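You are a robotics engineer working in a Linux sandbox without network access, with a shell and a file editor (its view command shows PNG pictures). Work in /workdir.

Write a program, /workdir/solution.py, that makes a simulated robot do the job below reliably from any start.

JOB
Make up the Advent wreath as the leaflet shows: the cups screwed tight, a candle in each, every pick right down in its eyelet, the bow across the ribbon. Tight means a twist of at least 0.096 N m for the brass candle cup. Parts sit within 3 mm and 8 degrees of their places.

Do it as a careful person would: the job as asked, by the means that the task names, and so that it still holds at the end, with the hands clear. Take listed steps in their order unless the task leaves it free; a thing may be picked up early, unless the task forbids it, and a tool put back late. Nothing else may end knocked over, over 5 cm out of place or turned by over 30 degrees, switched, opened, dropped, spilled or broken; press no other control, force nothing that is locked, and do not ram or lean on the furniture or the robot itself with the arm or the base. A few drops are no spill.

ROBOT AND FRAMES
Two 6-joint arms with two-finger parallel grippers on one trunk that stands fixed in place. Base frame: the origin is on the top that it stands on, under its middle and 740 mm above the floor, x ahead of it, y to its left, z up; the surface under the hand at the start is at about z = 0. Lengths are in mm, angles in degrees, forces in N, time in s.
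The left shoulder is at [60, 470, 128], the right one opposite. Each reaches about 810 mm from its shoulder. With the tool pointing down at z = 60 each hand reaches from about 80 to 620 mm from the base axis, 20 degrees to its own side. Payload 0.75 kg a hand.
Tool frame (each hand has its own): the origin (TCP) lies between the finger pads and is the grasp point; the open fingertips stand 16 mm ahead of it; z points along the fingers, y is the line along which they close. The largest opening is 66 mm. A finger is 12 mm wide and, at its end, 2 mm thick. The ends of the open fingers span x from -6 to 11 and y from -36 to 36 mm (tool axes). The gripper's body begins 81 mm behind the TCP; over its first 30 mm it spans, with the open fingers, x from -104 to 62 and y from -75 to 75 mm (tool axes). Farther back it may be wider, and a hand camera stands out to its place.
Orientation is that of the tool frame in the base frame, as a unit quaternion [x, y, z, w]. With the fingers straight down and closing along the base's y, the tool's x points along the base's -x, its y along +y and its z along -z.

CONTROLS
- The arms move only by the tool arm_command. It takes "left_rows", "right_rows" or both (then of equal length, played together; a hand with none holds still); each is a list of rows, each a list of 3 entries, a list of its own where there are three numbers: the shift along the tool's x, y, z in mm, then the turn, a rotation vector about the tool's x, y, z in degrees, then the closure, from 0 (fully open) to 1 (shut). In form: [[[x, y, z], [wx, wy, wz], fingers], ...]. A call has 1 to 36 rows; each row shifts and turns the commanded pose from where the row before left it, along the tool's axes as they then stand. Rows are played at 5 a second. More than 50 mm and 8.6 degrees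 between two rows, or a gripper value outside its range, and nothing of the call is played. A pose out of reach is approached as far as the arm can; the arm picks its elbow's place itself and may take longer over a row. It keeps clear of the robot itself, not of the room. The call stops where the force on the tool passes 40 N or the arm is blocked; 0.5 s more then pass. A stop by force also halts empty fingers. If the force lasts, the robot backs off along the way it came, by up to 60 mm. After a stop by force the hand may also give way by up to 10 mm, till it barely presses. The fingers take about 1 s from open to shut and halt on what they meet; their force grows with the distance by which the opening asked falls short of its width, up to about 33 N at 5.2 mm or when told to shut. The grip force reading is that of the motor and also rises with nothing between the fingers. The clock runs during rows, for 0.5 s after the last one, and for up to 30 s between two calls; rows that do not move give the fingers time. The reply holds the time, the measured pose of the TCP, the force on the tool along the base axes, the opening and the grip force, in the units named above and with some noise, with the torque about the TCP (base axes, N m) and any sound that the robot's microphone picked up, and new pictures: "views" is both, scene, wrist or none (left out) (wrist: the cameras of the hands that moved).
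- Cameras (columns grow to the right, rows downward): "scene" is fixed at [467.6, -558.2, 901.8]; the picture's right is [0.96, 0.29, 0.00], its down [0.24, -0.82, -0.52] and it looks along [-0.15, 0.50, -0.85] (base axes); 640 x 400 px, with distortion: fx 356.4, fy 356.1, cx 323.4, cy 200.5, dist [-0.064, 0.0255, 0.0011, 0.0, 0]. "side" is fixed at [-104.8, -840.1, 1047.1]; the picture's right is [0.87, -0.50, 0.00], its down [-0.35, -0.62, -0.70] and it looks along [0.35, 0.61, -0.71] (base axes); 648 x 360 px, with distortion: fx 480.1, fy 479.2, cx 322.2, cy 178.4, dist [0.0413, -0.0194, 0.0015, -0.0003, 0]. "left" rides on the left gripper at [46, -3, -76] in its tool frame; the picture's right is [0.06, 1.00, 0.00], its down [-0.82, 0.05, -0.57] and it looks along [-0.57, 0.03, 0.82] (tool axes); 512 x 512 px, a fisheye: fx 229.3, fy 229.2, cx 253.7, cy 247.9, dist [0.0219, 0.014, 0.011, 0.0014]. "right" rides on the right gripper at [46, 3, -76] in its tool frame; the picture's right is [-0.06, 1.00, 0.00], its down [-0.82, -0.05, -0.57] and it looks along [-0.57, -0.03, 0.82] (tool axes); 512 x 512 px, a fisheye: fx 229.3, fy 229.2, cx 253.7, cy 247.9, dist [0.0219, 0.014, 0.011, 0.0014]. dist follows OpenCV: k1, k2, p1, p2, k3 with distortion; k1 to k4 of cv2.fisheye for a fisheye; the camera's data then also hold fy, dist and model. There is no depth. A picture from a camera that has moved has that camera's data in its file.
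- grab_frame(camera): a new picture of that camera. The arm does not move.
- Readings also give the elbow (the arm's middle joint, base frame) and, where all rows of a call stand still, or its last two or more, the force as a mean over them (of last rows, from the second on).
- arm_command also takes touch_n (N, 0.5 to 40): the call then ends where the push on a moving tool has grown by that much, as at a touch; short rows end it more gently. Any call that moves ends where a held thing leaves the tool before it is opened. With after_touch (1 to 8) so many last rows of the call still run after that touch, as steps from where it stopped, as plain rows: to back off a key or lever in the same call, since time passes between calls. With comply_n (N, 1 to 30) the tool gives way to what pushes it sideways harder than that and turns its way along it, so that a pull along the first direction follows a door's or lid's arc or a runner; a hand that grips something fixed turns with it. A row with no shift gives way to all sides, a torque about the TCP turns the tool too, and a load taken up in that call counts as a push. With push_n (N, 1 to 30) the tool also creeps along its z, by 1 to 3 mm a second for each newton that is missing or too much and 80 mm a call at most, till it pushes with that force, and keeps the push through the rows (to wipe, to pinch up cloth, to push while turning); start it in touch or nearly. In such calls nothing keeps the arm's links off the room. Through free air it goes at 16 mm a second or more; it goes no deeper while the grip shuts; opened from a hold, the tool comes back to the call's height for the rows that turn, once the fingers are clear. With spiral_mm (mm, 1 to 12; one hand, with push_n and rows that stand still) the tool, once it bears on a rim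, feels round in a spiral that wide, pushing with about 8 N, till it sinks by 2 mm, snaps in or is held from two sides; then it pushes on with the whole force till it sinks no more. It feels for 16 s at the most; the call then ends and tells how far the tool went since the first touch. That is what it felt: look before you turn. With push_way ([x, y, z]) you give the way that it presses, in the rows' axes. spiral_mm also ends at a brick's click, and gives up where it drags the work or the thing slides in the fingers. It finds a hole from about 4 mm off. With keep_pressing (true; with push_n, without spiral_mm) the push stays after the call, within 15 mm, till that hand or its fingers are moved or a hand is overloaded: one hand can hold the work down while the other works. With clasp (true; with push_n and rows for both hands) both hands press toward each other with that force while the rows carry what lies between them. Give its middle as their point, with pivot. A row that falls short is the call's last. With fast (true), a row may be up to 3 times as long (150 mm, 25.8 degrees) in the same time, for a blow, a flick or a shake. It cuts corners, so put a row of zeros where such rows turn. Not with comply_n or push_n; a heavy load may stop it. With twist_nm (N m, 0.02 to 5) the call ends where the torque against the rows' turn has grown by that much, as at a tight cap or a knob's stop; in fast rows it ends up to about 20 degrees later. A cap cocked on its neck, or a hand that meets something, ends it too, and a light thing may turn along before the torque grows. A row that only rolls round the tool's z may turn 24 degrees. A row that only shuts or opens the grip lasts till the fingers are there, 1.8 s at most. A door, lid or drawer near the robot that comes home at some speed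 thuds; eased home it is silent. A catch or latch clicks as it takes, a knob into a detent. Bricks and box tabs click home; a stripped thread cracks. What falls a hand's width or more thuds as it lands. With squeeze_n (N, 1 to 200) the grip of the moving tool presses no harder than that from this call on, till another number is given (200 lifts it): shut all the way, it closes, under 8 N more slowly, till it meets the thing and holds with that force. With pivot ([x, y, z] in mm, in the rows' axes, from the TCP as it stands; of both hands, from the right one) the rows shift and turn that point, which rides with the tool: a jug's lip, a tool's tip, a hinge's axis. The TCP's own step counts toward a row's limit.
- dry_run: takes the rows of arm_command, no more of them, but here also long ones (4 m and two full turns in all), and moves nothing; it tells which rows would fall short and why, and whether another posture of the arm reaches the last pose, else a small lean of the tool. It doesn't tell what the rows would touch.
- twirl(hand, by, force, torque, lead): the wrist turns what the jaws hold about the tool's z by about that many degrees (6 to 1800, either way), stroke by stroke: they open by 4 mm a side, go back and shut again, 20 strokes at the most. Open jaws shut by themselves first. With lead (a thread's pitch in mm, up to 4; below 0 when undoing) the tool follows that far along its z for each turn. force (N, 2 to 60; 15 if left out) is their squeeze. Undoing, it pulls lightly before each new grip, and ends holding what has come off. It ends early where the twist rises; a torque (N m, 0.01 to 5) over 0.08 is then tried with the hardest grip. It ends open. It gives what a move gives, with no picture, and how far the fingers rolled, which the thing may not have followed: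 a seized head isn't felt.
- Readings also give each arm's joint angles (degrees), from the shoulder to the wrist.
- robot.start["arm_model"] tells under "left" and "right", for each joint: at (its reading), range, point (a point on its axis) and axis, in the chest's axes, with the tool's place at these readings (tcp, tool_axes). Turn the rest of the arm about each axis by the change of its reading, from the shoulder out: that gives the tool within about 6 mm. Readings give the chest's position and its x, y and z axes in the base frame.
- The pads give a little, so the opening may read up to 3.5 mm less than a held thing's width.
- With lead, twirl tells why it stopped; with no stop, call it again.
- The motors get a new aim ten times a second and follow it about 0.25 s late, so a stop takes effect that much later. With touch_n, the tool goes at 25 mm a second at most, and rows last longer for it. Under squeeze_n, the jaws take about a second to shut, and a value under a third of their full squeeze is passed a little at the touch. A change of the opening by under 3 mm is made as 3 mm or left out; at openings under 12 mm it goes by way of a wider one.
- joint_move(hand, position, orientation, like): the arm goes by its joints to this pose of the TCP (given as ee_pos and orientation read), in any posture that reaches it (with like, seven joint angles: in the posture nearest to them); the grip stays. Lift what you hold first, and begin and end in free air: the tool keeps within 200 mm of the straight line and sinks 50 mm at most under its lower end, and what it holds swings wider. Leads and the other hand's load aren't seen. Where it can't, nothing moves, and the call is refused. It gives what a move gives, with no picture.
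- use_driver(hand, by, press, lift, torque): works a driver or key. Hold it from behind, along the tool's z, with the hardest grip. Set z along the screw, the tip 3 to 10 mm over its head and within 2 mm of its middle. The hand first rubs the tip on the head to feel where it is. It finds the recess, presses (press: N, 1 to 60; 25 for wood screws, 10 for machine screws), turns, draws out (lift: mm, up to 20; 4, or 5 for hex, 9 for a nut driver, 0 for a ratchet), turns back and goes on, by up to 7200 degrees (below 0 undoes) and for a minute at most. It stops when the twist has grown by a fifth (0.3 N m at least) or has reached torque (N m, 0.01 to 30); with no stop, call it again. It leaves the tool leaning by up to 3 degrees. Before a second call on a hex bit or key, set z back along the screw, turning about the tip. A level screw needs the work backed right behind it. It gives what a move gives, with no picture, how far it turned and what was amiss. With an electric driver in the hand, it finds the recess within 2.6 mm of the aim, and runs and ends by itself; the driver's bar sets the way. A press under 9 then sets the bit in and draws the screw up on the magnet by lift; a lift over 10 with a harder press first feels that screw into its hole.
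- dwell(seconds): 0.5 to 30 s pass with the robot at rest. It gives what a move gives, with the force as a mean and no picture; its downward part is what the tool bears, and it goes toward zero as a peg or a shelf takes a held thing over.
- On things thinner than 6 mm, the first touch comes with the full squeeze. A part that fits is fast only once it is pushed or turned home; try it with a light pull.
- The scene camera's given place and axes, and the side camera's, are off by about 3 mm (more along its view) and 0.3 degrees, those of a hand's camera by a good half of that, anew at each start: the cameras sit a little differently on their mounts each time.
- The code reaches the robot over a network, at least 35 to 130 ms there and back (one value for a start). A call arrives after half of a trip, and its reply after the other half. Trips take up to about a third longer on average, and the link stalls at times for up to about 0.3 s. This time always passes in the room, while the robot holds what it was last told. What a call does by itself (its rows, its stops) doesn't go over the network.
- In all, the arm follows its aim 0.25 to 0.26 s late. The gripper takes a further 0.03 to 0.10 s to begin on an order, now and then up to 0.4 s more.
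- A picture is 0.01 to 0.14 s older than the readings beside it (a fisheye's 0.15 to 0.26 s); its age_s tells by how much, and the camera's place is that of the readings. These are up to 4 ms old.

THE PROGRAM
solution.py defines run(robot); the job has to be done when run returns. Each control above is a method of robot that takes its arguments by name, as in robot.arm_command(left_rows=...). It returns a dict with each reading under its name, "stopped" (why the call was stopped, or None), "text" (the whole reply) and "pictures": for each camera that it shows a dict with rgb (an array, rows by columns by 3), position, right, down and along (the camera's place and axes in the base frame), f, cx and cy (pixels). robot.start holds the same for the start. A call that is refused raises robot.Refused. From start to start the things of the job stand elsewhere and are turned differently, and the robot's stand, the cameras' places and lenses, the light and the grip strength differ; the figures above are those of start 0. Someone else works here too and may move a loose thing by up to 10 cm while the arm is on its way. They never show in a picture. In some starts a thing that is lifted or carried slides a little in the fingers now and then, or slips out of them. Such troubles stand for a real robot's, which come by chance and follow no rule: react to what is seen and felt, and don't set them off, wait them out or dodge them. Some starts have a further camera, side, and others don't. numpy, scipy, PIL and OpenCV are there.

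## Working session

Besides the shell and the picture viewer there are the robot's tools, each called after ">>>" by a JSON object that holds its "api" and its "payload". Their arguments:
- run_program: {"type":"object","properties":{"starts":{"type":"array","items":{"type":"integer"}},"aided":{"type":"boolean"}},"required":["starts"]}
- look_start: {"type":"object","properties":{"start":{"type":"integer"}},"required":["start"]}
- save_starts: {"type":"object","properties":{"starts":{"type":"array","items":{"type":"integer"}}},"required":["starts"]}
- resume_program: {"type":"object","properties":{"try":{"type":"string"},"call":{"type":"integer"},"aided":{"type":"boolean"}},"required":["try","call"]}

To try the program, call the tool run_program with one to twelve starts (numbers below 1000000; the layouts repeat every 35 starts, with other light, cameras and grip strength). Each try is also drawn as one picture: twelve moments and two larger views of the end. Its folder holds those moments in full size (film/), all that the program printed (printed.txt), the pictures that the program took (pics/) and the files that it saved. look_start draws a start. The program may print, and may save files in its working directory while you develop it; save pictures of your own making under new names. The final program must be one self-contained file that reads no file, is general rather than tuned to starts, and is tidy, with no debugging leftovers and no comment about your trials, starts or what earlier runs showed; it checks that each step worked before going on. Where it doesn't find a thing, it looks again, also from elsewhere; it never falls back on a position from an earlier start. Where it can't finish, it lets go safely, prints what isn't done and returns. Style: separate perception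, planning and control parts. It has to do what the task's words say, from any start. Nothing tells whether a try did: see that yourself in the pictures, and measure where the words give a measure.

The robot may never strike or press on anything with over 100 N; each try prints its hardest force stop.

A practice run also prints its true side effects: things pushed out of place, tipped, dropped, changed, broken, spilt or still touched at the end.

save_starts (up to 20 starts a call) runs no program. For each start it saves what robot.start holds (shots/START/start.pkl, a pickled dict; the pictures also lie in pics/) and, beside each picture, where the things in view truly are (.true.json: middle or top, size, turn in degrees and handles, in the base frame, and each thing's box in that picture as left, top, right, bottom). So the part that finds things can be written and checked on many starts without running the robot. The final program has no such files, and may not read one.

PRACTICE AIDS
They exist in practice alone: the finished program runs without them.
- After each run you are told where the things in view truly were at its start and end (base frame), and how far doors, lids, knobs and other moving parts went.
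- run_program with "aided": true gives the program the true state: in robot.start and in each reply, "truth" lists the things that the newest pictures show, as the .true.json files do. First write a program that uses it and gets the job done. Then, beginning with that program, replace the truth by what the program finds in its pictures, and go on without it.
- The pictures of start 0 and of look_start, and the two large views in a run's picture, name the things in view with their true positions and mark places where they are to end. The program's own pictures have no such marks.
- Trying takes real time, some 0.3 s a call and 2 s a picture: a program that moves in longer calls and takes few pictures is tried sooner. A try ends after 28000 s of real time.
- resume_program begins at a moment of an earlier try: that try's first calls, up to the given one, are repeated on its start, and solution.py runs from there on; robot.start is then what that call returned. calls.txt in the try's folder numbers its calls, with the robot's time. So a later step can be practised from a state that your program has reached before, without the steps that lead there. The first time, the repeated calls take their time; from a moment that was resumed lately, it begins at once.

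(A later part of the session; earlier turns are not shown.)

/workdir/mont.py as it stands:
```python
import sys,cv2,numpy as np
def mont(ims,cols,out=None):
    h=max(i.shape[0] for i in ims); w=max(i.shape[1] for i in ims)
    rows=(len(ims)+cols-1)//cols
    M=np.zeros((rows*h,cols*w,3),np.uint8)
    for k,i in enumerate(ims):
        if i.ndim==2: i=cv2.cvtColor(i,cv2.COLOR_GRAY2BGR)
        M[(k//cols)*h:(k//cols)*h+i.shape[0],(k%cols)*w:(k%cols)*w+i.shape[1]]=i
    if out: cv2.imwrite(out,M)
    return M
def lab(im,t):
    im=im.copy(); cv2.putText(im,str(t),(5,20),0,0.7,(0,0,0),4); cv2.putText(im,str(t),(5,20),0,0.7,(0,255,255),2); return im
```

```bash
cd /workdir && cat src/p50_plan.py src/p60_control.py
```

```text
# ======================================================================================
# Planning: room to move
# ======================================================================================

DOWN = np.diag([-1.0, 1.0, -1.0])

# The hand as balls of x, y, z and radius in the tool frame; a finger's y counts from half the opening.
FINGER_BALLS = np.array([(x, y, z, radius) for z, y, radius, xs in (
    (14, 1.5, 2, (-3.5, 1, 6)), (7, 2.5, 2.5, (-5, 1, 8)), (-2, 4, 3.5, (-7, 1, 9.5)), (-14, 6.5, 5, (-10, 0, 11)),
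    (-28, 10, 7.5, (-13, 0, 13)), (-43, 14, 10, (-15, 0, 15)), (-58, 18, 14, (-14, 16))) for x in xs])
BODY_BALLS = np.array([(x, y, z, 21) for x in (-16, 16) for y in (-62, -31, 0, 31, 62) for z in (-88, -108)]
                      + [(48, 0, -82, 18), (42, 0, -108, 20), (-84, 0, -108, 27), (-50, 0, -125, 25),
                         (0, 0, -140, 38), (0, 0, -175, 38)], float)


def hand_balls(opening, part=None):
    """The hand with what it holds (a part in the tool frame), as balls."""
    finger = FINGER_BALLS + (0, opening / 2, 0, 0)
    balls = [finger, finger * (1, -1, 1, 1), BODY_BALLS]
    if part is not None:
        corners = place(part.pose, part.kind.corners[::len(part.kind.corners) // 40])
        balls.append(np.column_stack([corners, np.zeros(len(corners))]))
    return np.concatenate(balls)


def moved_balls(pose, balls):
    return np.column_stack([place(pose, balls[:, :3]), balls[:, 3]])


def arm_balls(kin, q, balls):
    """The hand's balls and the arm's links in the base frame."""
    tool, _, joints = kin.chain(q)
    links = np.r_[np.linspace(joints[1], joints[2], 5)[3:], np.linspace(joints[2], joints[4], 7)[1:]]
    return np.r_[moved_balls(tool, balls), np.column_stack([links, np.full(len(links), 40)])]


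def gap_between(first, second):
    return float((cdist(first[:, :3], second[:, :3]) - first[:, 3:] - second[:, 3]).min())


class Room:
    """Height map of what the hands must keep clear of."""

    CELL = 3.0
    CELLS = 240
    MIDDLE = np.array([330.0, 0.0])
    REACHES = np.array([0, 3, 6, 9, 12, 18, 27, 39, 54, 69])

    def __init__(self, ring, shoulders):
        steps = np.arange(-self.CELLS, self.CELLS + 1) * self.CELL
        self.x, self.y = np.meshgrid(self.MIDDLE[0] + steps, self.MIDDLE[1] + steps, indexing="ij")
        # The leaflet leans back behind the mat, square to the ring as it was laid out.
        ahead = level(wrap(4 * ring[2]) / 4)
        beyond = (self.x - ring[0]) * ahead[0] + (self.y - ring[1]) * ahead[1] - 145
        aside = (self.y - ring[1]) * ahead[0] - (self.x - ring[0]) * ahead[1]
        self.fixed = np.where((np.abs(aside) < 220) & (beyond > 0), np.minimum(10 + 1.85 * beyond, 290), 0)
        self.fixed[(self.x > 720) | (np.hypot(self.x, self.y) < 55)] = 900
        for shoulder in shoulders:
            self.fixed[np.hypot(self.x - shoulder[0], self.y - shoulder[1]) < 105] = 110
        self.ground = np.full(self.x.shape, MAT_Z)
        self.heights = self.layers = None

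    def cells(self, points):
        return tuple(np.clip(np.round((points[..., :2] - self.MIDDLE) / self.CELL).astype(int) + self.CELLS, 0, 2 * self.CELLS).T)

    def map_ground(self, views):
        """Take the bare table, the mat and the wooden racks from these views."""
        for surface, z, height in (("mat", MAT_Z, MAT_Z), ("table", 0, 0), ("wood", RACK_Z, RACK_Z)):
            both = [view.from_above(np.dstack([view.evidence(surface), view.seen]), self.MIDDLE, self.CELLS, self.CELL, z) for view in views]
            evidence, seen = np.moveaxis(sum(both), -1, 0)
            sure = np.uint8((evidence > 0.1 * seen) & (seen > 1.5))
            sure = cv2.morphologyEx(cv2.morphologyEx(sure, cv2.MORPH_OPEN, np.ones((3, 3))), cv2.MORPH_CLOSE, np.ones((13, 13)))
            self.ground[sure > 0] = height

    def furnish(self, ring, parts):
        """Work out the heights with the ring and these parts in the room."""
        heights = np.maximum(self.fixed, self.ground)
        off_crest = np.abs(np.hypot(self.x - ring[0], self.y - ring[1]) - RING_RADIUS)
        heights = np.float32(np.maximum(heights, np.where(off_crest < 35, RING_Z - 2 - 0.012 * off_crest ** 2, 0)))
        for part in parts:
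            corners = place(part.pose, part.kind.corners)
            for piece, _ in part.kind.pieces:
                cover = cv2.fillConvexPoly(np.zeros_like(heights), cv2.convexHull(np.column_stack(self.cells(corners[piece])[::-1]).astype(np.int32)), 1)
                heights = np.maximum(heights, cover * np.float32(corners[piece][:, 2].max()))
        layers = [heights]
        for step in np.diff(self.REACHES):
            layers.append(cv2.dilate(layers[-1], cv2.getStructuringElement(cv2.MORPH_ELLIPSE, (int(2 * step / self.CELL) + 1,) * 2)))
        self.heights, self.layers = heights, np.dstack(layers)

    def gaps(self, balls):
        """Each ball's distance from the things in the room."""
        above = balls[:, 2:3] - self.layers[self.cells(balls)]
        return np.minimum(above, self.REACHES + 1.5).max(1) - balls[:, 3]


# ======================================================================================
# Planning: grasps
# ======================================================================================

class Grasp:
    """A way to hold a kind of part: the tool's pose in the part's frame."""

    def __init__(self, height, width, reach, lean, spin, cost, passing):
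        rotation = turn(UP * spin) @ turn(-Y * lean) @ DOWN
        self.tool = frame(UP * height - rotation @ (1, 0, reach), rotation)
        self.width, self.cost, self.passing = width, cost, passing
        self.family = (height, lean)
        self.opening = min(width + 18, 66)


def grasp_set(kind, height, width, reach, leans, spins=24, passing=False):
    """Grasps at that height above the tip. A lean above zero lets the camera see the tip; each has its cost."""
    return [Grasp(height + kind.tip[2], width, reach, lean * DEG, k * 2 * np.pi / spins, cost, passing)
            for lean, cost in leans.items() for k in range(spins)]


def head_grasps(kind, height):
    leans = {25: 0.5, 33: 0, 42: 0.3, 52: 1.2, 62: 3, 72: 4, 15: 3, 0: 5, -30: 7, -60: 7, 90: 8, -90: 8, 115: 9, -115: 9}
    return grasp_set(kind, height, 30, 7, leans)


def stem_grasps(kind):
    leans = {sign * lean: cost for lean, cost in ((90, 2), (105, 1), (120, 0.5), (140, 0.5), (160, 1)) for sign in (1, -1)}
    return grasp_set(kind, 7, 6, 10, {**leans, 180: 1}, passing=True)


GRASPS = {
    CUP: grasp_set(CUP, 27, 28, 7, {0: 0.6, 12: 0.2, 24: 0, 35: 0.3, 45: 0.8, 55: 1.5, 65: 3, -20: 2, -40: 4, 78: 5, -78: 6})
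    + grasp_set(CUP, 12, 42, 8, {100: 8, -100: 8, 130: 8, -130: 8, 160: 8, -160: 8}, passing=True),
    CONE: head_grasps(CONE, 35) + stem_grasps(CONE),
    GOLD_BAUBLE: head_grasps(GOLD_BAUBLE, 36) + stem_grasps(GOLD_BAUBLE),
    RED_BAUBLE: head_grasps(RED_BAUBLE, 36) + stem_grasps(RED_BAUBLE),
    BOW: grasp_set(BOW, 28, 15, 9, {0: 0, 10: 0, -10: 0.3, 20: 0.6, -20: 1.2, 30: 3, -30: 4}, spins=2) + stem_grasps(BOW),
    CANDLE: grasp_set(CANDLE, 72, 22, 3, {15: 1, 30: 0.2, 45: 0, 60: 0.2, 75: 0.8, 90: 2, 0: 2, -30: 4})
    + grasp_set(CANDLE, 74, 22, 8, {55: 2.5, 70: 2.5, 90: 3}),
}
# How far the tip sinks below the rim of its seat, and that rim's height.
SEAT_DEPTH = {CUP: 8.0, CONE: 18.0, GOLD_BAUBLE: 18.0, RED_BAUBLE: 18.0, BOW: 18.0, CANDLE: 20.0}
SEAT_RIM = {CUP: 52.0, CONE: 45.0, GOLD_BAUBLE: 45.0, RED_BAUBLE: 45.0, BOW: 45.0, CANDLE: 76.0}


# ======================================================================================
# Planning: postures and routes
# ======================================================================================

class Planner:
    """Finds postures and routes for one arm that keep clear of the room and of the other arm."""

    def __init__(self, room, hand, other):
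        self.room, self.hand, self.kin = room, hand, hand.kin
        self.other = arm_balls(other.kin, other.q, other.balls)

    def clearance(self, q, balls):
        balls = arm_balls(self.kin, q, balls)
        return min(float(self.room.gaps(balls).min()), gap_between(balls, self.other))

    def strain(self, q):
        """How awkward a posture is."""
        bent = (q[3] / (55 * DEG)) ** 2 + (q[5] / (110 * DEG)) ** 2
        return bent + 2 * max(0.0, 1 - self.kin.margin(q) / (15 * DEG)) + 1.5 * (q[4] < 0)

    def judge(self, poses, balls, least=0.0):
        """Cost of going through these tool poses, with the first posture; the cost is infinite if one fails."""
        first, q, strain, gap = None, None, 0.0, np.inf
        for pose in poses:
            last, q = q, self.kin.solve(pose, q)
            if q is None or self.kin.margin(q) < 0 or last is not None and np.abs(q - last).max() > 40 * DEG:
                return np.inf, None
            first = q if first is None else first
            gaps = self.room.gaps(arm_balls(self.kin, q, balls))
            gap = min(gap, gaps[:6 * 7 - 2].min() + 5, gaps[6 * 7 - 2:].min())
            if gaps.min() < least:
                return np.inf, None
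            strain = max(strain, self.strain(q))
        return strain + 3 * max(0.0, 1 - gap / 10), first

    def seating(self, held, seat, facing):
        """The best pose of the held part with its tip at the seat's rim, and its cost."""
        kind, best = held.kind, (np.inf, None)
        balls = hand_balls(GRASPS[kind][0].width + 10)
        for spin in np.arange(24) * np.pi / 12 if kind.round else (facing, facing + np.pi):
            pose = frame(seat - kind.tip, turn(UP * spin))
            tool = pose @ inverse(held.pose)
            cost, _ = self.judge([shifted(tool, UP * lift) for lift in (-SEAT_DEPTH[kind], 25)], balls, least=-1.5)
            best = min(best, (cost, pose), key=lambda option: option[0])
        return best

    def picking(self, part, grasp):
        """Cost of taking the part with that grasp."""
        tool = part.pose @ grasp.tool
        if tool[2, 2] > -0.3:
            return np.inf
        poses = [tool, shifted(tool, -20 * tool[:3, 2]), shifted(tool, -45 * tool[:3, 2]), shifted(tool, 35 * UP)]
        return self.judge(poses, hand_balls(grasp.opening), least=-1.5)[0]

    def best_grasp(self, part, seat, facing):
        """The cost of the cheapest grasp, the grasp, and whether it serves to seat the part."""
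        seatings, best = {}, (np.inf, None, False)
        for grasp in sorted(GRASPS[part.kind], key=lambda grasp: grasp.cost):
            cost = grasp.cost + self.picking(part, grasp) if grasp.cost < best[0] else np.inf
            if cost >= best[0]:
                continue
            if grasp.family not in seatings:
                held = Part(part.kind, inverse(grasp.tool))
                seatings[grasp.family] = np.inf if grasp.passing else self.seating(held, seat, facing)[0]
            direct = seatings[grasp.family] < np.inf
            cost += seatings[grasp.family] if direct else 15 if grasp.passing else 20
            best = min(best, (cost, grasp, direct), key=lambda option: option[0])
        return best

    def viewpoints(self, target, count, seen_from=()):
        """Postures that show the target from directions as far apart as can be."""
        options, mount = [], self.kin.mount()
        outward = level(bearing(target - self.kin.shoulder))
        for azimuth, slope, distance, nod, lean in itertools.product(range(0, 360, 30), (25, 50), (140, 180, 230), (0, 25), (0, 25)):
            way = level(azimuth * DEG) * np.sin(slope * DEG) - UP * np.cos(slope * DEG)
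            rotation = turn(cross(outward, UP) * lean * DEG) @ turn(UP * azimuth * DEG) @ turn(-Y * nod * DEG) @ DOWN
            ray = way @ rotation @ mount[:3, :3]
            if abs(ray[0]) > 0.12 and ray[1] > -0.35 or not -0.7 < ray[1] < 0.35:
                continue
            cost, q = self.judge([frame(target - way * distance - rotation @ mount[:3, 3], rotation)], self.hand.balls, least=18)
            if q is not None:
                line = np.column_stack([target - way * np.arange(24, distance, 8)[:, None], np.zeros(len(np.arange(24, distance, 8)))])
                options.append((0.3 * cost + distance / 100 + 2 * (self.room.gaps(line).min() < 10), way, q))
        chosen, ways = [], list(seen_from)
        while options and len(chosen) < count:
            _, way, q = min(options, key=lambda option: option[0] - 3 * min([between(option[1], w) for w in ways] + [1.2]))
            chosen.append(q)
            ways.append(way)
        return chosen

    def plain_background(self, tool):
        """A posture near that tool pose in which the held part is seen against the bare ground."""
        held, steps = self.hand.held, np.arange(-180, 181, 30)
        eye, tip, middle = place(tool, [self.kin.mount()[:3, 3], held.tip, held.middle])
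        shifts = [np.array([x, y, z]) for x in steps for y in steps for z in (25, 50)]
        for shift in sorted(shifts, key=norm):
            rays = [point + shift + unit(point - eye) * np.arange(0, length, 10)[:, None] for point, length in ((tip, 300), (middle, 150))]
            behind = np.concatenate(rays)
            behind = behind[behind[:, 2] > MAT_Z + 8]
            if np.all(self.room.layers[self.room.cells(behind)][:, 5] < behind[:, 2]):
                _, q = self.judge([shifted(tool, shift)], self.hand.balls, least=14)
                if q is not None:
                    return q
        return self.hand.q

    def _passable(self, start, end, least):
        """Whether the way between two postures is clear; near each end it need be no wider than there."""
        count = int(np.abs(end - start).max() / (1.5 * DEG)) + 2
        shares = np.linspace(0, 1, count)
        length = np.abs((end - start) * (600, 500, 400, 150, 200, 80)).sum()
        for share in sorted(shares, key=lambda share: abs(share - 0.5)):
            needed = min(14.0, least[0] + 0.1 * length * share, least[1] + 0.1 * length * (1 - share))
            if self.clearance(start + (end - start) * share, self.hand.balls) < needed:
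                return False
        return True

    def _raised(self, q):
        """The posture itself, then others that are drawn back and up from it."""
        pose = self.kin.forward(q)
        inward = level(bearing(self.kin.shoulder - pose[:3, 3]))
        shifts = [-45 * pose[:3, 2], 50 * UP, 60 * UP + 50 * inward, 110 * UP, 120 * UP + 90 * inward, 170 * UP + 150 * inward]
        raised = [self.kin.solve(shifted(pose, shift), q) for shift in shifts]
        return [q] + [other for other in raised if other is not None and np.abs(other - q).max() < 70 * DEG]

    def route(self, goal):
        """Postures to pass on the way to the goal, the goal included."""
        ends = [self._raised(self.hand.q), self._raised(goal)]
        least = [[self.clearance(q, self.hand.balls) - 1.5 for q in postures] for postures in ends]
        usable = [[k for k, q in enumerate(postures) if k == 0 or gaps[k] > 12 and self._passable(postures[0], q, (gaps[0], gaps[k]))]
                  for postures, gaps in zip(ends, least)]
        for i, j in sorted(itertools.product(*usable), key=sum):
            if self._passable(ends[0][i], ends[1][j], (least[0][i], least[1][j])):
                return [ends[0][i]] * (i > 0) + [ends[1][j]] * (j > 0) + [goal]
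        middle = self.hand.rest_posture
        for i, j in sorted(itertools.product(*usable), key=sum):
            if self._passable(ends[0][i], middle, (least[0][i], 14)) and self._passable(middle, ends[1][j], (14, least[1][j])):
                return [ends[0][i]] * (i > 0) + [middle] + [ends[1][j]] * (j > 0) + [goal]
        raise Trouble(f"the {self.hand.name} arm finds no free way")
# ======================================================================================
# Control
# ======================================================================================

class Trouble(Exception):
    """A step did not work."""


class Hand:
    """Moves one arm through true poses, making up for its encoder errors and its joints' friction.

    A joint only follows once its command leads by the width of a dead band. That width and the
    command's bias are tracked for each joint and are added to every row.
    """

    OPEN = 66.0
    STIFFNESS = np.array([43.0, 290.0, 300.0, 10.0, 37.0, 10.4])  # N m per radian
    DEAD_BAND = np.array([0.31, 0.26, 0.53, 0.13, 0.13, 0.3]) * DEG
    DEAD_BAND_PER_LOAD = np.array([0, 0.07, 0, 0, 0, 0]) * DEG

    def __init__(self, robot, name):
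        self.robot, self.name = robot, name
        self.kin = Kinematics(robot.start, name)
        self.closure = 0.0
        self.held = None
        side = np.sign(self.kin.shoulder[1])
        self.rest_posture = self.kin.solve(frame((290, 380 * side, 230), axes(-UP, (-1, 0.4 * side, 0))))
        self.read(robot.start)
        self.lead = np.column_stack([np.zeros(6), self.DEAD_BAND])
        self.lead_spread = np.tile(np.diag([0.3 * DEG, 0.06 * DEG]) ** 2, (6, 1, 1))
        self.lose_aim()

    def read(self, reply):
        angles = np.radians(reply[self.name + "_joint angles"])[Kinematics.JOINTS]
        gap = np.array(reply[self.name + "_ee_pos"]) - self.kin.forward(angles)[:3, 3]
        angles[:3] += np.clip(np.linalg.lstsq(self.kin.jacobian(angles)[:3, :3], gap, rcond=0.05)[0], -0.05 * DEG, 0.05 * DEG)
        self.reading = angles
        self.torques = self.kin.weight_torques(angles)
        self.opening = reply[self.name + "_opening"]
        self.force = np.array(reply.get(self.name + "_mean force", reply[self.name + "_force"]))
        self.reply = reply

    @property
    def q(self):
        return self.reading + self.kin.joint_errors(self.torques)

    @property
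    def pose(self):
        return self.kin.forward(self.q)

    @property
    def balls(self):
        return hand_balls(self.opening, self.held)

    @property
    def load(self):
        """The held part in the base frame."""
        return Part(self.held.kind, self.pose @ self.held.pose)

    def _rows(self, aims):
        """Rows that lead the commanded pose through these joint angles."""
        rows, last, before = [], self.kin.forward(self.aim), self.aim
        for aim in aims:
            whole = difference(last, self.kin.forward(aim))
            parts = int(max(norm(whole[:3]) / 46, norm(whole[3:]) / (8.2 * DEG))) + 1
            for k in range(1, parts + 1):
                angles = before + (aim - before) * k / parts
                pose = self.kin.forward(angles)
                step = inverse(last) @ pose
                rows.append((angles, [step[:3, 3].tolist(), (turn_vector(step[:3, :3]) / DEG).tolist(), self.closure]))
                last = pose
            before = aim
        return rows

    def command(self, aims, **options):
        """Play the aims."""
        rows = self._rows(aims)
        for first in range(0, len(rows), 36):
            batch = rows[first:first + 36]
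            self.read(self.robot.arm_command(**{self.name + "_rows": [row for _, row in batch]}, **options))
            self.aim = batch[-1][0]
            if self.reply["stopped"]:
                self.lose_aim()
                raise Trouble(f"the {self.name} arm stopped: {self.reply['stopped']}")

    def lose_aim(self):
        """Take up the command again from the readings, after a call that has changed it."""
        self.aim = self.reading - self.torques / self.STIFFNESS
        self.heading = np.zeros(6)
        self.lead[:, 0] = 0
        self.lead_spread[:, 0, :] = self.lead_spread[:, :, 0] = 0
        self.lead_spread[:, 0, 0] = (0.5 * DEG) ** 2

    def renew_aim(self):
        """In free air: set the command to a known pose where the hand is."""
        self.lose_aim()
        self._joint_move(self.aim)

    def _joint_move(self, aim):
        pose = self.kin.forward(aim)
        self.read(self.robot.joint_move(hand=self.name, position=pose[:3, 3].tolist(), like=np.insert(aim / DEG, 2, 0).tolist(),
                                        orientation=Rotation.from_matrix(pose[:3, :3]).as_quat().tolist()))
        self.aim = aim
        if self.reply["stopped"]:
            self.lose_aim()
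            raise Trouble(f"the {self.name} arm stopped: {self.reply['stopped']}")

    def _lead(self, torques):
        """How far the command must lead the joints, under their weight and in their present heading."""
        width = self.lead[:, 1] + self.DEAD_BAND_PER_LOAD * np.abs(torques)
        return self.lead[:, 0] - torques / self.STIFFNESS + self.heading * width

    def follow(self, path, free=True, rest=1, push=None, **options):
        """Go through a list of true joint angles, adding a push if given. In free air the leads are measured."""
        start = last = self.reading
        aims = []
        for q in path:
            torques = self.kin.weight_torques(q)
            target = q - self.kin.joint_errors(torques)
            moving = np.abs(target - last) > 0.05 * DEG
            self.heading, last = np.where(moving, np.sign(target - last), self.heading), np.where(moving, target, last)
            aims.append(last + self._lead(torques))
            if push is not None:
                aims[-1] += self.kin.jacobian(q)[:3].T @ push / 1000 / self.STIFFNESS
        self.command(aims + aims[-1:] * rest, **options)
        if free:
            self._learn(start)

    def go(self, postures):
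        """Go from posture to posture, straight in joint space. Rows cannot lead through a straight wrist."""
        path, last = [], self.q
        for posture in postures:
            if last[4] * posture[4] < 0 or min(abs(last[4]), abs(posture[4])) < 10 * DEG:
                if path:
                    self.follow(path, free=False, rest=0)
                torques = self.kin.weight_torques(posture)
                self.heading, path = np.sign(posture - last), []
                self._joint_move(posture - self.kin.joint_errors(torques) + self._lead(torques))
            else:
                path += self.arc(last, posture)
            last = posture
        self.follow(path or [last], rest=2)

    def _learn(self, start):
        travel = min(norm(self.reading - start), 1.0)
        surprises = self.aim - self.reading - self._lead(self.torques)
        for j, surprise in enumerate(surprises):
            spread = self.lead_spread[j]
            spread += np.diag([0.12 * DEG, 0.004 * DEG]) ** 2 + np.diag([0.15 * DEG, 0.02 * DEG]) ** 2 * travel
            h = np.array([1.0, self.heading[j]])
            if abs(self.reading[j] - start[j]) > 0.07 * DEG and self.heading[j] or surprise * self.heading[j] > 0:
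                gain = spread @ h / (h @ spread @ h + (0.05 * DEG) ** 2)
                self.lead[j] += gain * surprise
                self.lead[j, 1] = np.clip(self.lead[j, 1], 0.5 * self.DEAD_BAND[j], 2 * self.DEAD_BAND[j])
                spread -= np.outer(gain, h @ spread)

    def line(self, goal, step=25.0):
        """Joint angles along a straight line to the goal."""
        start, q, path = self.pose, self.q, []
        whole = difference(start, goal)
        count = int(max(norm(whole[:3]) / step, norm(whole[3:]) / (7 * DEG))) + 1
        for k in range(1, count + 1):
            q = self.kin.solve(nudged(start, whole * k / count), q)
            if q is None:
                raise Trouble(f"the {self.name} arm cannot reach that far")
            path.append(q)
        return path

    def arc(self, start, goal, step=35.0):
        """Joint angles along a straight line in joint space."""
        length = sum(norm(a[:3, 3] - b[:3, 3]) for a, b in itertools.pairwise(
            [self.kin.forward(start + (goal - start) * k / 4) for k in range(5)]))
        count = int(max(length / step, np.abs(goal - start).max() / (7 * DEG))) + 1
        return [start + (goal - start) * k / count for k in range(1, count + 1)]

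    def settle(self, goal, within=0.7, tries=3):
        """Correct until the tool is at the goal; returns the distance left."""
        for _ in range(tries):
            gap = difference(self.pose, goal)
            if norm(gap[:3]) < within and norm(gap[3:]) < 0.6 * DEG:
                break
            self.follow(self.line(goal))
        return norm(difference(self.pose, goal)[:3])

    def grip(self, opening, rows=1, **options):
        self.closure = float(np.clip(1 - opening / self.OPEN, 0, 1))
        self.command([self.aim] * rows, **options)
        return self.opening
```

```bash
cd /workdir && cat src/p70_cell.py src/p80_job.py; cat fv.py dev.py lib.py
```

```text
class Cell:
    """The two hands and what their cameras have shown of the ring and the parts."""

    def __init__(self, robot):
        self.robot = robot
        self.hands = [Hand(robot, "left"), Hand(robot, "right")]
        self.balance = {hand.name: white_balance(robot.start["pictures"][hand.name]["rgb"]) for hand in self.hands}
        self.ring = self.room = None
        self.sightings = []
        self.loose = []
        self.mounted = []  # pairs of kind and seat

    def other(self, hand):
        return self.hands[hand is self.hands[0]]

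    def nearest_hands(self, point):
        return sorted(self.hands, key=lambda hand: norm(point - hand.kin.shoulder))

    def view(self, hand, picture=None):
        picture = picture or self.robot.grab_frame(camera=hand.name)["pictures"][hand.name]
        view = View(hand.kin, picture, hand.reading, hand.opening, self.balance[hand.name])
        keep(view)  # dev
        return view

    # ---- moving about ----

    def rim(self, kind, seat):
        return np.r_[seat_points(self.ring)[seat, :2], SEAT_RIM[kind]]

    def facing(self):
        """Bearing of the bow's long axis."""
        return self.ring[2] + np.pi / 2

    def seated(self, kind, seat):
        """The part as it stands when it is right down in its seat."""
        return Part(kind, frame(self.rim(kind, seat) - UP * SEAT_DEPTH[kind] - kind.tip, turn(UP * self.facing())))

    def planner(self, hand, without=None):
        """A planner for the hand that keeps clear of all parts but a loose one or those on a seat."""
        parts = [part for part in self.loose if part is not without]
        self.room.furnish(self.ring, parts + [self.seated(kind, seat) for kind, seat in self.mounted if seat != without])
        return Planner(self.room, hand, self.other(hand))

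    def travel(self, hand, posture):
        hand.go(self.planner(hand).route(posture))

    def park(self, hand):
        if np.abs(hand.q - hand.rest_posture).max() > 5 * DEG:
            self.travel(hand, hand.rest_posture)

    # ---- the ring ----

    def free_seats(self):
        return [seat for seat in range(len(SEAT_ANGLES)) if seat not in [taken for _, taken in self.mounted]]

    def _sight_ring(self, view, turns):
        score, ring, scale = match_ring(view, self.ring, self.free_seats(), 54, turns, np.arange(0.85, 1.16, 0.03))
        found = measure_seats(view, ring, self.free_seats(), scale) if score > 1.8 else {}
        if len(found) < 3:
            return
        self.ring[2] = self.ring[2] if self.sightings else ring[2]
        self.sightings.append((view, found))
        self.ring, _ = calibrate(self.sightings, self.ring)
        self.sightings[-1] = (view, measure_seats(view, self.ring, self.free_seats()) or found)

    def calibrate(self):
        """Find the ring, and the arms' errors from looks at it in several postures."""
        views = [self.view(hand, self.robot.start["pictures"][hand.name]) for hand in self.hands]
        self.ring = np.r_[find_ring_middle(views), 0.0]
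        for hand, view in zip(self.hands, views):
            hand.renew_aim()
            self._sight_ring(view, (np.arange(-12, 13, 2) if self.sightings else np.arange(0, 360, 2)) * DEG)
        self.hands[0].go([self.hands[0].rest_posture])
        for hand in self.hands[::-1]:
            outward = level(bearing(self.ring[:2] - hand.kin.shoulder[:2]))
            far = norm(self.ring[:2] - hand.kin.shoulder[:2])
            for back, z, pitch, lean, roll in ((10, 170, 0, 0, 0), (50, 125, 0, 0, 70), (10, 120, 35, 0, 0),
                                               (50, 125, 0, 0, -70), (40, 130, 10, 25, 0), (40, 130, 10, -25, 0)):
                spot = hand.kin.shoulder + outward * min(far - back, 545 + 200 * np.sin(pitch * DEG))
                rotation = turn(outward * lean * DEG) @ turn(cross(outward, UP) * pitch * DEG) @ axes(-UP, -outward)
                hand.go([hand.kin.solve(frame((*spot[:2], z), rotation @ turn(UP * roll * DEG)))])
                self._sight_ring(self.view(hand), np.arange(-8, 9, 2) * DEG)
            hand.go([hand.rest_posture])
        self.ring, misfit = calibrate(self.sightings, self.ring)
        log('misfit', misfit, self.ring)  # dev
        self.room = Room(self.ring, [hand.kin.shoulder for hand in self.hands])

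    def sight_seat(self, view, kind, seat):
        """The rim of a seat as this view shows it."""
        if kind is CANDLE:
            return self.sight_cup(view, seat).tip + UP * 32
        _, ring, _ = match_ring(view, self.ring, self.free_seats(), 12, np.arange(-4, 5, 2) * DEG)
        found = measure_seats(view, ring, self.free_seats())
        if seat not in found:
            log('   seat not found', list(found))  # dev
            raise Trouble("the seat is not where it was")
        self.ring, rise = fit_ring(view, found, ring)
        point = view.on_plane(found[seat], RING_Z + rise)
        log('   seat', seat, list(found), point, 'ring', self.ring)  # dev
        return point + UP * (SEAT_RIM[kind] - RING_Z)

    def sight_cup(self, view, seat):
        guess = self.seated(CUP, seat).pose
        cup = measure(CUP, [view], guess, np.r_[8, 8, 1.2, np.full(3, 0.5 * DEG)])
        show(view, cup, 'cup')  # dev
        if cup.quality < 0.55:
            raise Trouble("the cup is not where it was")
        return cup

    # ---- the parts ----

    def survey(self, hands, round_number=0):
        """Look over the hands' sides of the table and note the loose parts there."""
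        views = []
        for hand in hands:
            self.park(self.other(hand))
            side = np.sign(hand.kin.shoulder[1])
            for radius, angle in ((250, -15), (370, -15), (490, -15), (490, -45), (490, -70), (370, -62), (250, -62)):
                outward = level(side * (angle + 9 * (round_number % 3)) * DEG)
                spot = hand.kin.shoulder + outward * (radius - 25 * (round_number % 2))
                self.travel(hand, hand.kin.solve(frame((*spot[:2], 215), axes(-UP, -outward))))
                views.append(self.view(hand))
        self.room.map_ground(views)
        self.loose = [part for part in self.loose if self.nearest_hands(part.middle)[0] not in hands]
        for colour in ("red", "gold", "brown"):
            for spot in coloured_spots(views, colour, Room.MIDDLE, 560):
                near = views_of(views, spot, 3)
                if len(near) > 1 and self._is_new(spot):
                    part = identify(near, spot, colour)
                    if part and self._is_new(part.middle):
                        self.loose.append(part)
        log('survey', *[f'{p.kind.name[:4]} {p.middle.round()} T{p.tilt / DEG:.0f} q{p.quality:.2f};' for p in self.loose])  # dev

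    def _is_new(self, point):
        """Whether something seen there is neither a known part nor belongs to the ring or the room."""
        for part in self.loose + [self.seated(kind, seat) for kind, seat in self.mounted]:
            if np.linalg.norm(place(part.pose, part.kind.corners) - point, axis=1).min() < 17:
                return False
        on_ring = abs(norm(point[:2] - self.ring[:2]) - RING_RADIUS) < 34 and point[2] < RING_Z + 5
        return not on_ring and self.room.fixed[self.room.cells(point)] == 0

    def examine(self, part):
        """Look at a loose part from near by and from several sides; returns what it turns out to be, or None."""
        hand = self.nearest_hands(part.middle)[0]
        self.park(self.other(hand))
        hand.grip(Hand.OPEN)
        postures, views = self.planner(hand).viewpoints(part.middle, 3), []
        while postures:
            postures.sort(key=lambda q: -norm(q - hand.q))
            self.travel(hand, postures.pop())
            views.append(self.view(hand))
        self.loose.remove(part)
        spots = [spot for spot in coloured_spots(views, part.kind.colour, part.middle, 36) if norm(spot - part.middle) < 40]
        found = identify(views, min(spots + [part.middle], key=lambda spot: norm(spot - part.middle)), part.kind.colour) if spots else None
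        if found is None or not self._is_new(found.middle):
            log('examine: nothing')  # dev
            return None
        standing = found.tilt < 3 * DEG
        found = measure(found.kind, views, found.pose, UPRIGHT if standing else ANY_WAY, RACK_Z if standing and found.kind is CANDLE else -np.inf)
        for view in views:  # dev
            show(view, found, 'examine')  # dev
        self.loose.append(found)
        return found

    def find(self, kind):
        """A loose part of that kind, seen from near by."""
        for round_number in range(1, 4):
            for part in sorted(self.loose, key=lambda part: (part.kind is not kind, norm(part.middle[:2] - self.ring[:2]))):
                if part.kind.colour == kind.colour and (part.kind is kind or round_number > 1):
                    found = self.examine(part)
                    if found is None and round_number == 1:
                        break
                    if found and found.kind is kind:
                        return found
            self.survey(self.hands, round_number)
        raise Trouble(f"no {kind.name} is to be seen")


SQUEEZE = 25


class Job:
    """The steps of the leaflet."""

    def __init__(self, robot):
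        self.cell = Cell(robot)

    def pick_up(self, kind, seat):
        """Find a part and take it; returns the hand that holds it."""
        cell = self.cell
        part = cell.find(kind)
        options = [(*cell.planner(hand, part).best_grasp(part, cell.rim(kind, seat), cell.facing()), hand) for hand in cell.hands]
        cost, grasp, direct, hand = min(options, key=lambda option: option[0])
        if grasp is None:
            raise Trouble(f"neither hand can get at the {kind.name}")
        log('grasp', hand.name, 'cost %.1f' % cost, direct, grasp.family[0], grasp.family[1] / DEG)  # dev
        cell.park(cell.other(hand))
        hand.grip(grasp.opening)
        tool = part.pose @ grasp.tool
        cell.travel(hand, hand.kin.solve(shifted(tool, -45 * tool[:3, 2])))
        view = cell.view(hand)
        floor = RACK_Z if kind is CANDLE and part.tilt < 10 * DEG else -np.inf
        seen = measure(kind, [view], part.pose, np.r_[2, 2, 2, np.full(3, 1.5 * DEG)], floor)
        show(view, seen, 'hover')  # dev
        if seen.quality < 0.4:
            raise Trouble(f"the {kind.name} is not where it was")
        tool = seen.pose @ grasp.tool
        hand.follow(hand.line(shifted(tool, -25 * tool[:3, 2]), 10))
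        hand.follow(hand.line(tool, 6))
        log('   at', difference(tool, hand.pose)[:3])  # dev
        hand.settle(tool, within=1.2, tries=1)
        self.close(hand, grasp, seen)
        cell.loose.remove(part)
        hand.follow(hand.line(shifted(hand.pose, 22 * UP), 4), free=False, rest=0)
        hand.follow(hand.line(shifted(hand.pose, 18 * UP), 9))
        return hand

    def close(self, hand, grasp, part):
        width = hand.grip(0, rows=7, squeeze_n=SQUEEZE)
        state(hand, 'closed')  # dev
        if not grasp.width - 5 < width < grasp.width + 4:
            raise Trouble(f"the {part.kind.name} is not between the fingers")
        pose = inverse(hand.pose) @ part.pose
        pose[1, 3] = 0
        hand.held = Part(part.kind, pose)

    def look_at_load(self, hand):
        view = self.cell.view(hand)
        held = measure_held(view, hand.held)
        log('   held moved', difference(hand.held.pose, held.pose) / np.r_[1, 1, 1, DEG, DEG, DEG], 'tip', held.tip, 'q %.2f' % held.quality)  # dev
        show(view.in_tool_frame(), held, 'held')  # dev
        if held.quality < 0.35:
            raise Trouble(f"the {held.kind.name} is not seen in the hand")
        hand.held = held

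    def insert(self, hand, seat):
        cell, kind = self.cell, hand.held.kind
        for looked in (False, True):
            planner = cell.planner(hand, seat)
            _, pose = planner.seating(hand.held, cell.rim(kind, seat), cell.facing())
            if pose is None:
                raise Trouble(f"the {kind.name} cannot be seated as it is held")
            if not looked:
                cell.travel(hand, cell.planner(hand).plain_background(pose @ inverse(hand.held.pose)))
                self.look_at_load(hand)

        def tool_at(point):
            return frame(point - kind.tip, pose[:3, :3]) @ inverse(hand.held.pose)

        rim = cell.rim(kind, seat)
        cell.travel(hand, hand.kin.solve(tool_at(rim + 25 * UP)))
        outward = level(bearing(rim - (hand.pose @ hand.kin.mount())[:3, 3]))
        for along, across in ((0, 0), (1.2, 0), (-1.2, 0), (0, 1.2), (0, -1.2), (2.4, 0), (-2.4, 0)):
            hand.follow(hand.line(tool_at(rim + 14 * UP), 5))
            view = cell.view(hand)
            rim = cell.sight_seat(view, kind, seat)
            show(view, hand.load, 'above', rim)  # dev
            aim = rim + outward * along + cross(UP, outward) * across
            hand.follow(hand.line(tool_at(aim + 5 * UP), 3))
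            before = hand.load.tip - rim  # dev
            hand.follow(hand.line(tool_at(aim - 6 * UP), 2), free=False)
            gap = hand.load.tip - rim
            log('   poke', (along, across), 'before', np.r_[before @ outward, before @ cross(UP, outward), before[2]], 'after', np.r_[gap @ outward, gap @ cross(UP, outward), gap[2]], hand.force)  # dev
            show(cell.view(hand), hand.load, 'poke', rim)  # dev
            if gap[2] < -3:
                break
        else:
            raise Trouble(f"the {kind.name} does not go in")
        aim = np.r_[hand.load.tip[:2], rim[2]]
        for depth in np.arange(9, SEAT_DEPTH[kind] + 1, 3):
            hand.follow(hand.line(tool_at(aim - depth * UP), 2), free=False)
            log('   down', depth, hand.load.tip - rim, hand.force)  # dev
        for push in (3, 6, 10, 15, 20) if kind is not CUP else (2,):
            hand.follow([hand.kin.solve(tool_at(aim - SEAT_DEPTH[kind] * UP), hand.q)], free=False, rest=2, push=-push * UP)
            log('   push', push, hand.load.tip - rim, hand.force)  # dev
        show(cell.view(hand), hand.load, 'pushed', rim)  # dev
        hand.follow([hand.q], free=False, rest=2)
        hand.grip(hand.opening + 16, rows=4)
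        hand.held = None
        cell.mounted.append((kind, seat))
        hand.follow(hand.line(shifted(hand.pose, -45 * hand.pose[:3, 2]), 8))
        view = cell.view(hand)
        show(view, measure(kind, [view], cell.seated(kind, seat).pose, np.r_[5, 5, 5, np.full(3, 3 * DEG)], RING_Z), 'done')  # dev
        tr(cell, view, kind, rim)  # dev
        hand.renew_aim()
# fv.py run first-last [tags] [cols]: montage of fit overlays
import sys,glob,cv2
from mont import *
ims=[]
for run in sys.argv[1].split(','):
  for f in sorted(glob.glob(f'runs/{run}/fit/*.png')):
    n,tag=f.split('/')[-1][:-4].split('_')
    if any(int(p.split('-')[0])<=int(n)<=int(p.split('-')[-1]) for p in sys.argv[2].split(',')) and (len(sys.argv)<4 or sys.argv[3]=='all' or tag in sys.argv[3].split(',')): ims.append(cv2.resize(cv2.imread(f),(240,240)))
mont(ims[:42],min(len(ims),int(sys.argv[4]) if len(sys.argv)>4 else 6),'v/a.png'); print(len(ims))
import numpy as np, os, pickle, time, cv2
from scipy.spatial.transform import Rotation as Rot
np.set_printoptions(precision=2,suppress=True,linewidth=160)
DOWN=np.diag([-1.,1.,-1.])
def R_of(yaw=0,pitch=0,roll=0):
    return (Rot.from_euler('z',yaw,degrees=True)*Rot.from_euler('y',-pitch,degrees=True)).as_matrix()@DOWN@Rot.from_euler('z',roll,degrees=True).as_matrix()
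class Rec:
    """records every call"""
    def __init__(s,robot):
        s._r=robot; s.start=robot.start; s.Refused=robot.Refused; s.n=0; s._save('start',{},robot.start); s.last=robot.start
    def _save(s,name,kw,d):
        e=dict(d)
        if d.get('pictures'):
            e['pictures']={k:{**v,'rgb':cv2.imencode('.png',v['rgb'])[1]} for k,v in d['pictures'].items()}
        with open('log.pkl','ab') as f: pickle.dump((s.n,name,kw,e),f)
    def __getattr__(s,name):
        def f(**kw):
            d=getattr(s._r,name)(**kw); s.n+=1; s._save(name,kw,d)
            if 'left_ee_pos' in d: s.last=d
            s.truth=d.get('truth')
            return d
        return f
def load(run):
    import glob
    p=sorted(glob.glob(f'/workdir/runs/{run}*/log.pkl'),key=len)[0]; out=[]
    with open(p,'rb') as f:
        while True:
            try: n,name,kw,e=pickle.load(f)
            except EOFError: break
            for k,v in (e.get('pictures') or {}).items(): v['rgb']=cv2.imdecode(v['rgb'],1)
            out.append((n,name,kw,e))
    return out
class Arm:
    def __init__(s,robot,h): s.r=robot; s.h=h; s.g=0
    def pose(s):
        d=s.r.last; return np.array(d[s.h+'_ee_pos'],float),Rot.from_quat(d[s.h+'_orientation']).as_matrix()
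    def rows(s,rows,**kw):
        return s.r.arm_command(**{s.h+'_rows':rows},**kw)
    def show(s,tag=''):
        d=s.r.last; h=s.h
        print(s.r.n,tag,h,d['time_s'],d[h+'_ee_pos'],'F',d[h+'_force'],'T',d[h+'_ft_torque'],'op',d[h+'_opening'],d[h+'_grasp_force'],d['stopped'])
    def rel(s,dp,g=None,n=1,hold=1,**kw):
        if g is not None: s.g=g
        p0,R0=s.pose()
        return s.rows([[list(R0.T@np.array(dp,float)/n),[0,0,0],s.g]]*n+[[[0,0,0],[0,0,0],s.g]]*hold,**kw)
    def move(s,p,R,g=None,step=25,hold=1,quiet=False,**kw):
        if g is not None: s.g=g
        g=s.g
        p0,R0=s.pose(); p=np.array(p,float)
        rv=Rot.from_matrix(R0.T@R).as_rotvec(degrees=True)
        n=int(max(1,np.ceil(np.linalg.norm(p-p0)/step),np.ceil(np.linalg.norm(rv)/7)))
        rows=[]
        for i in range(n):
            Ri=R0@Rot.from_rotvec(rv*i/n,degrees=True).as_matrix()
            rows.append([list(Ri.T@(p-p0)/n),list(rv/n),g])
        rows+=[[[0,0,0],[0,0,0],g]]*hold
        d=s.rows(rows,**kw)
        p1,R1=s.pose()
        if not quiet: print(s.r.n,s.h,'err',(p1-p).round(1),Rot.from_matrix(R.T@R1).as_rotvec(degrees=True).round(1),d['stopped'],d[s.h+'_force'],d['time_s'])
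        return d
import glob
log=keep=show=state=tr=lambda *a,**k:None
for _f in sorted(glob.glob('/workdir/src/p*.py')): exec(compile(open(_f).read(),_f,'exec'))
from dev import load
from mont import mont,lab
import pickle,json,sys,time
```

```bash
cd /workdir && cat runs/015_start1/dev.txt | cut -c1-400; python fv.py 015_start3 60-200 all 7
```

```text
29 59 misfit 0.41896497906742936 [368.7 -47.1   4.7]
58 95 survey red  [ 443. -206.   53.] T0 q0.82; red  [ 352. -286.   53.] T0 q0.82; cand [ 217. -271.   41.] T103 q0.51; cand [463. 284.  66.] T0 q0.77; cand [464. 224.  70.] T0 q0.76; cand [463. 165.  65.] T0 q0.70; cand [462. 345.  65.] T0 q0.81; bow [ 210. -284.   43.] T0 q0.78; cand [467. 166.  59.] T0 q0.58; cand [463. 165.  66.] T0 q0.71; cand [463. 223.  70.] T0 q0.76; cand [468. 225.  70.] 
58 95 ===== pine cone 6
66 144    examine pine cone [ 443.5 -284.9   53.6] T0 q0.70
66 144    examine pine cone [ 443.5 -284.9   53.6] T0 q0.70
66 144    examine pine cone [ 443.5 -284.9   53.6] T0 q0.70
66 144 grasp right cost 0.5 True -3.0 25.0
69 153    hover pine cone [ 445.6 -283.8   48.7] T1 q0.69
71 156    at [2.1 0.5 1.2]
73 160    closed r [ 442.1 -287.    52.6] F [ 2.1  0.6 -0.2] op 27.4 22.3 
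77 167    held moved [ -7.4   0.5   3.3  -3.  -12.4   2.1] tip [-1.8  2.9 45.9] q 0.72
77 167    held pine cone [-9.8  0.5  8.9] T167 q0.72
80 171    seat not found [0, 5, 7, 8]
80 171 EXC ack (most recent call last):
  File "solution.py", line 1507, in run
    try: job.insert(job.pick_up(kind,seat),seat)
         ~~~~~~~~~~^^^^^^^^^^^^^^^^^^^^^^^^^^^^^
  File "solution.py", line 1426, in insert
    rim = cell.sight_seat(view, kind, seat)
  File "solution.py", line 1266, in sight_seat
    raise Trouble("the seat is not where it was")
<run_path>.Trouble: the seat is not where it was

32
```

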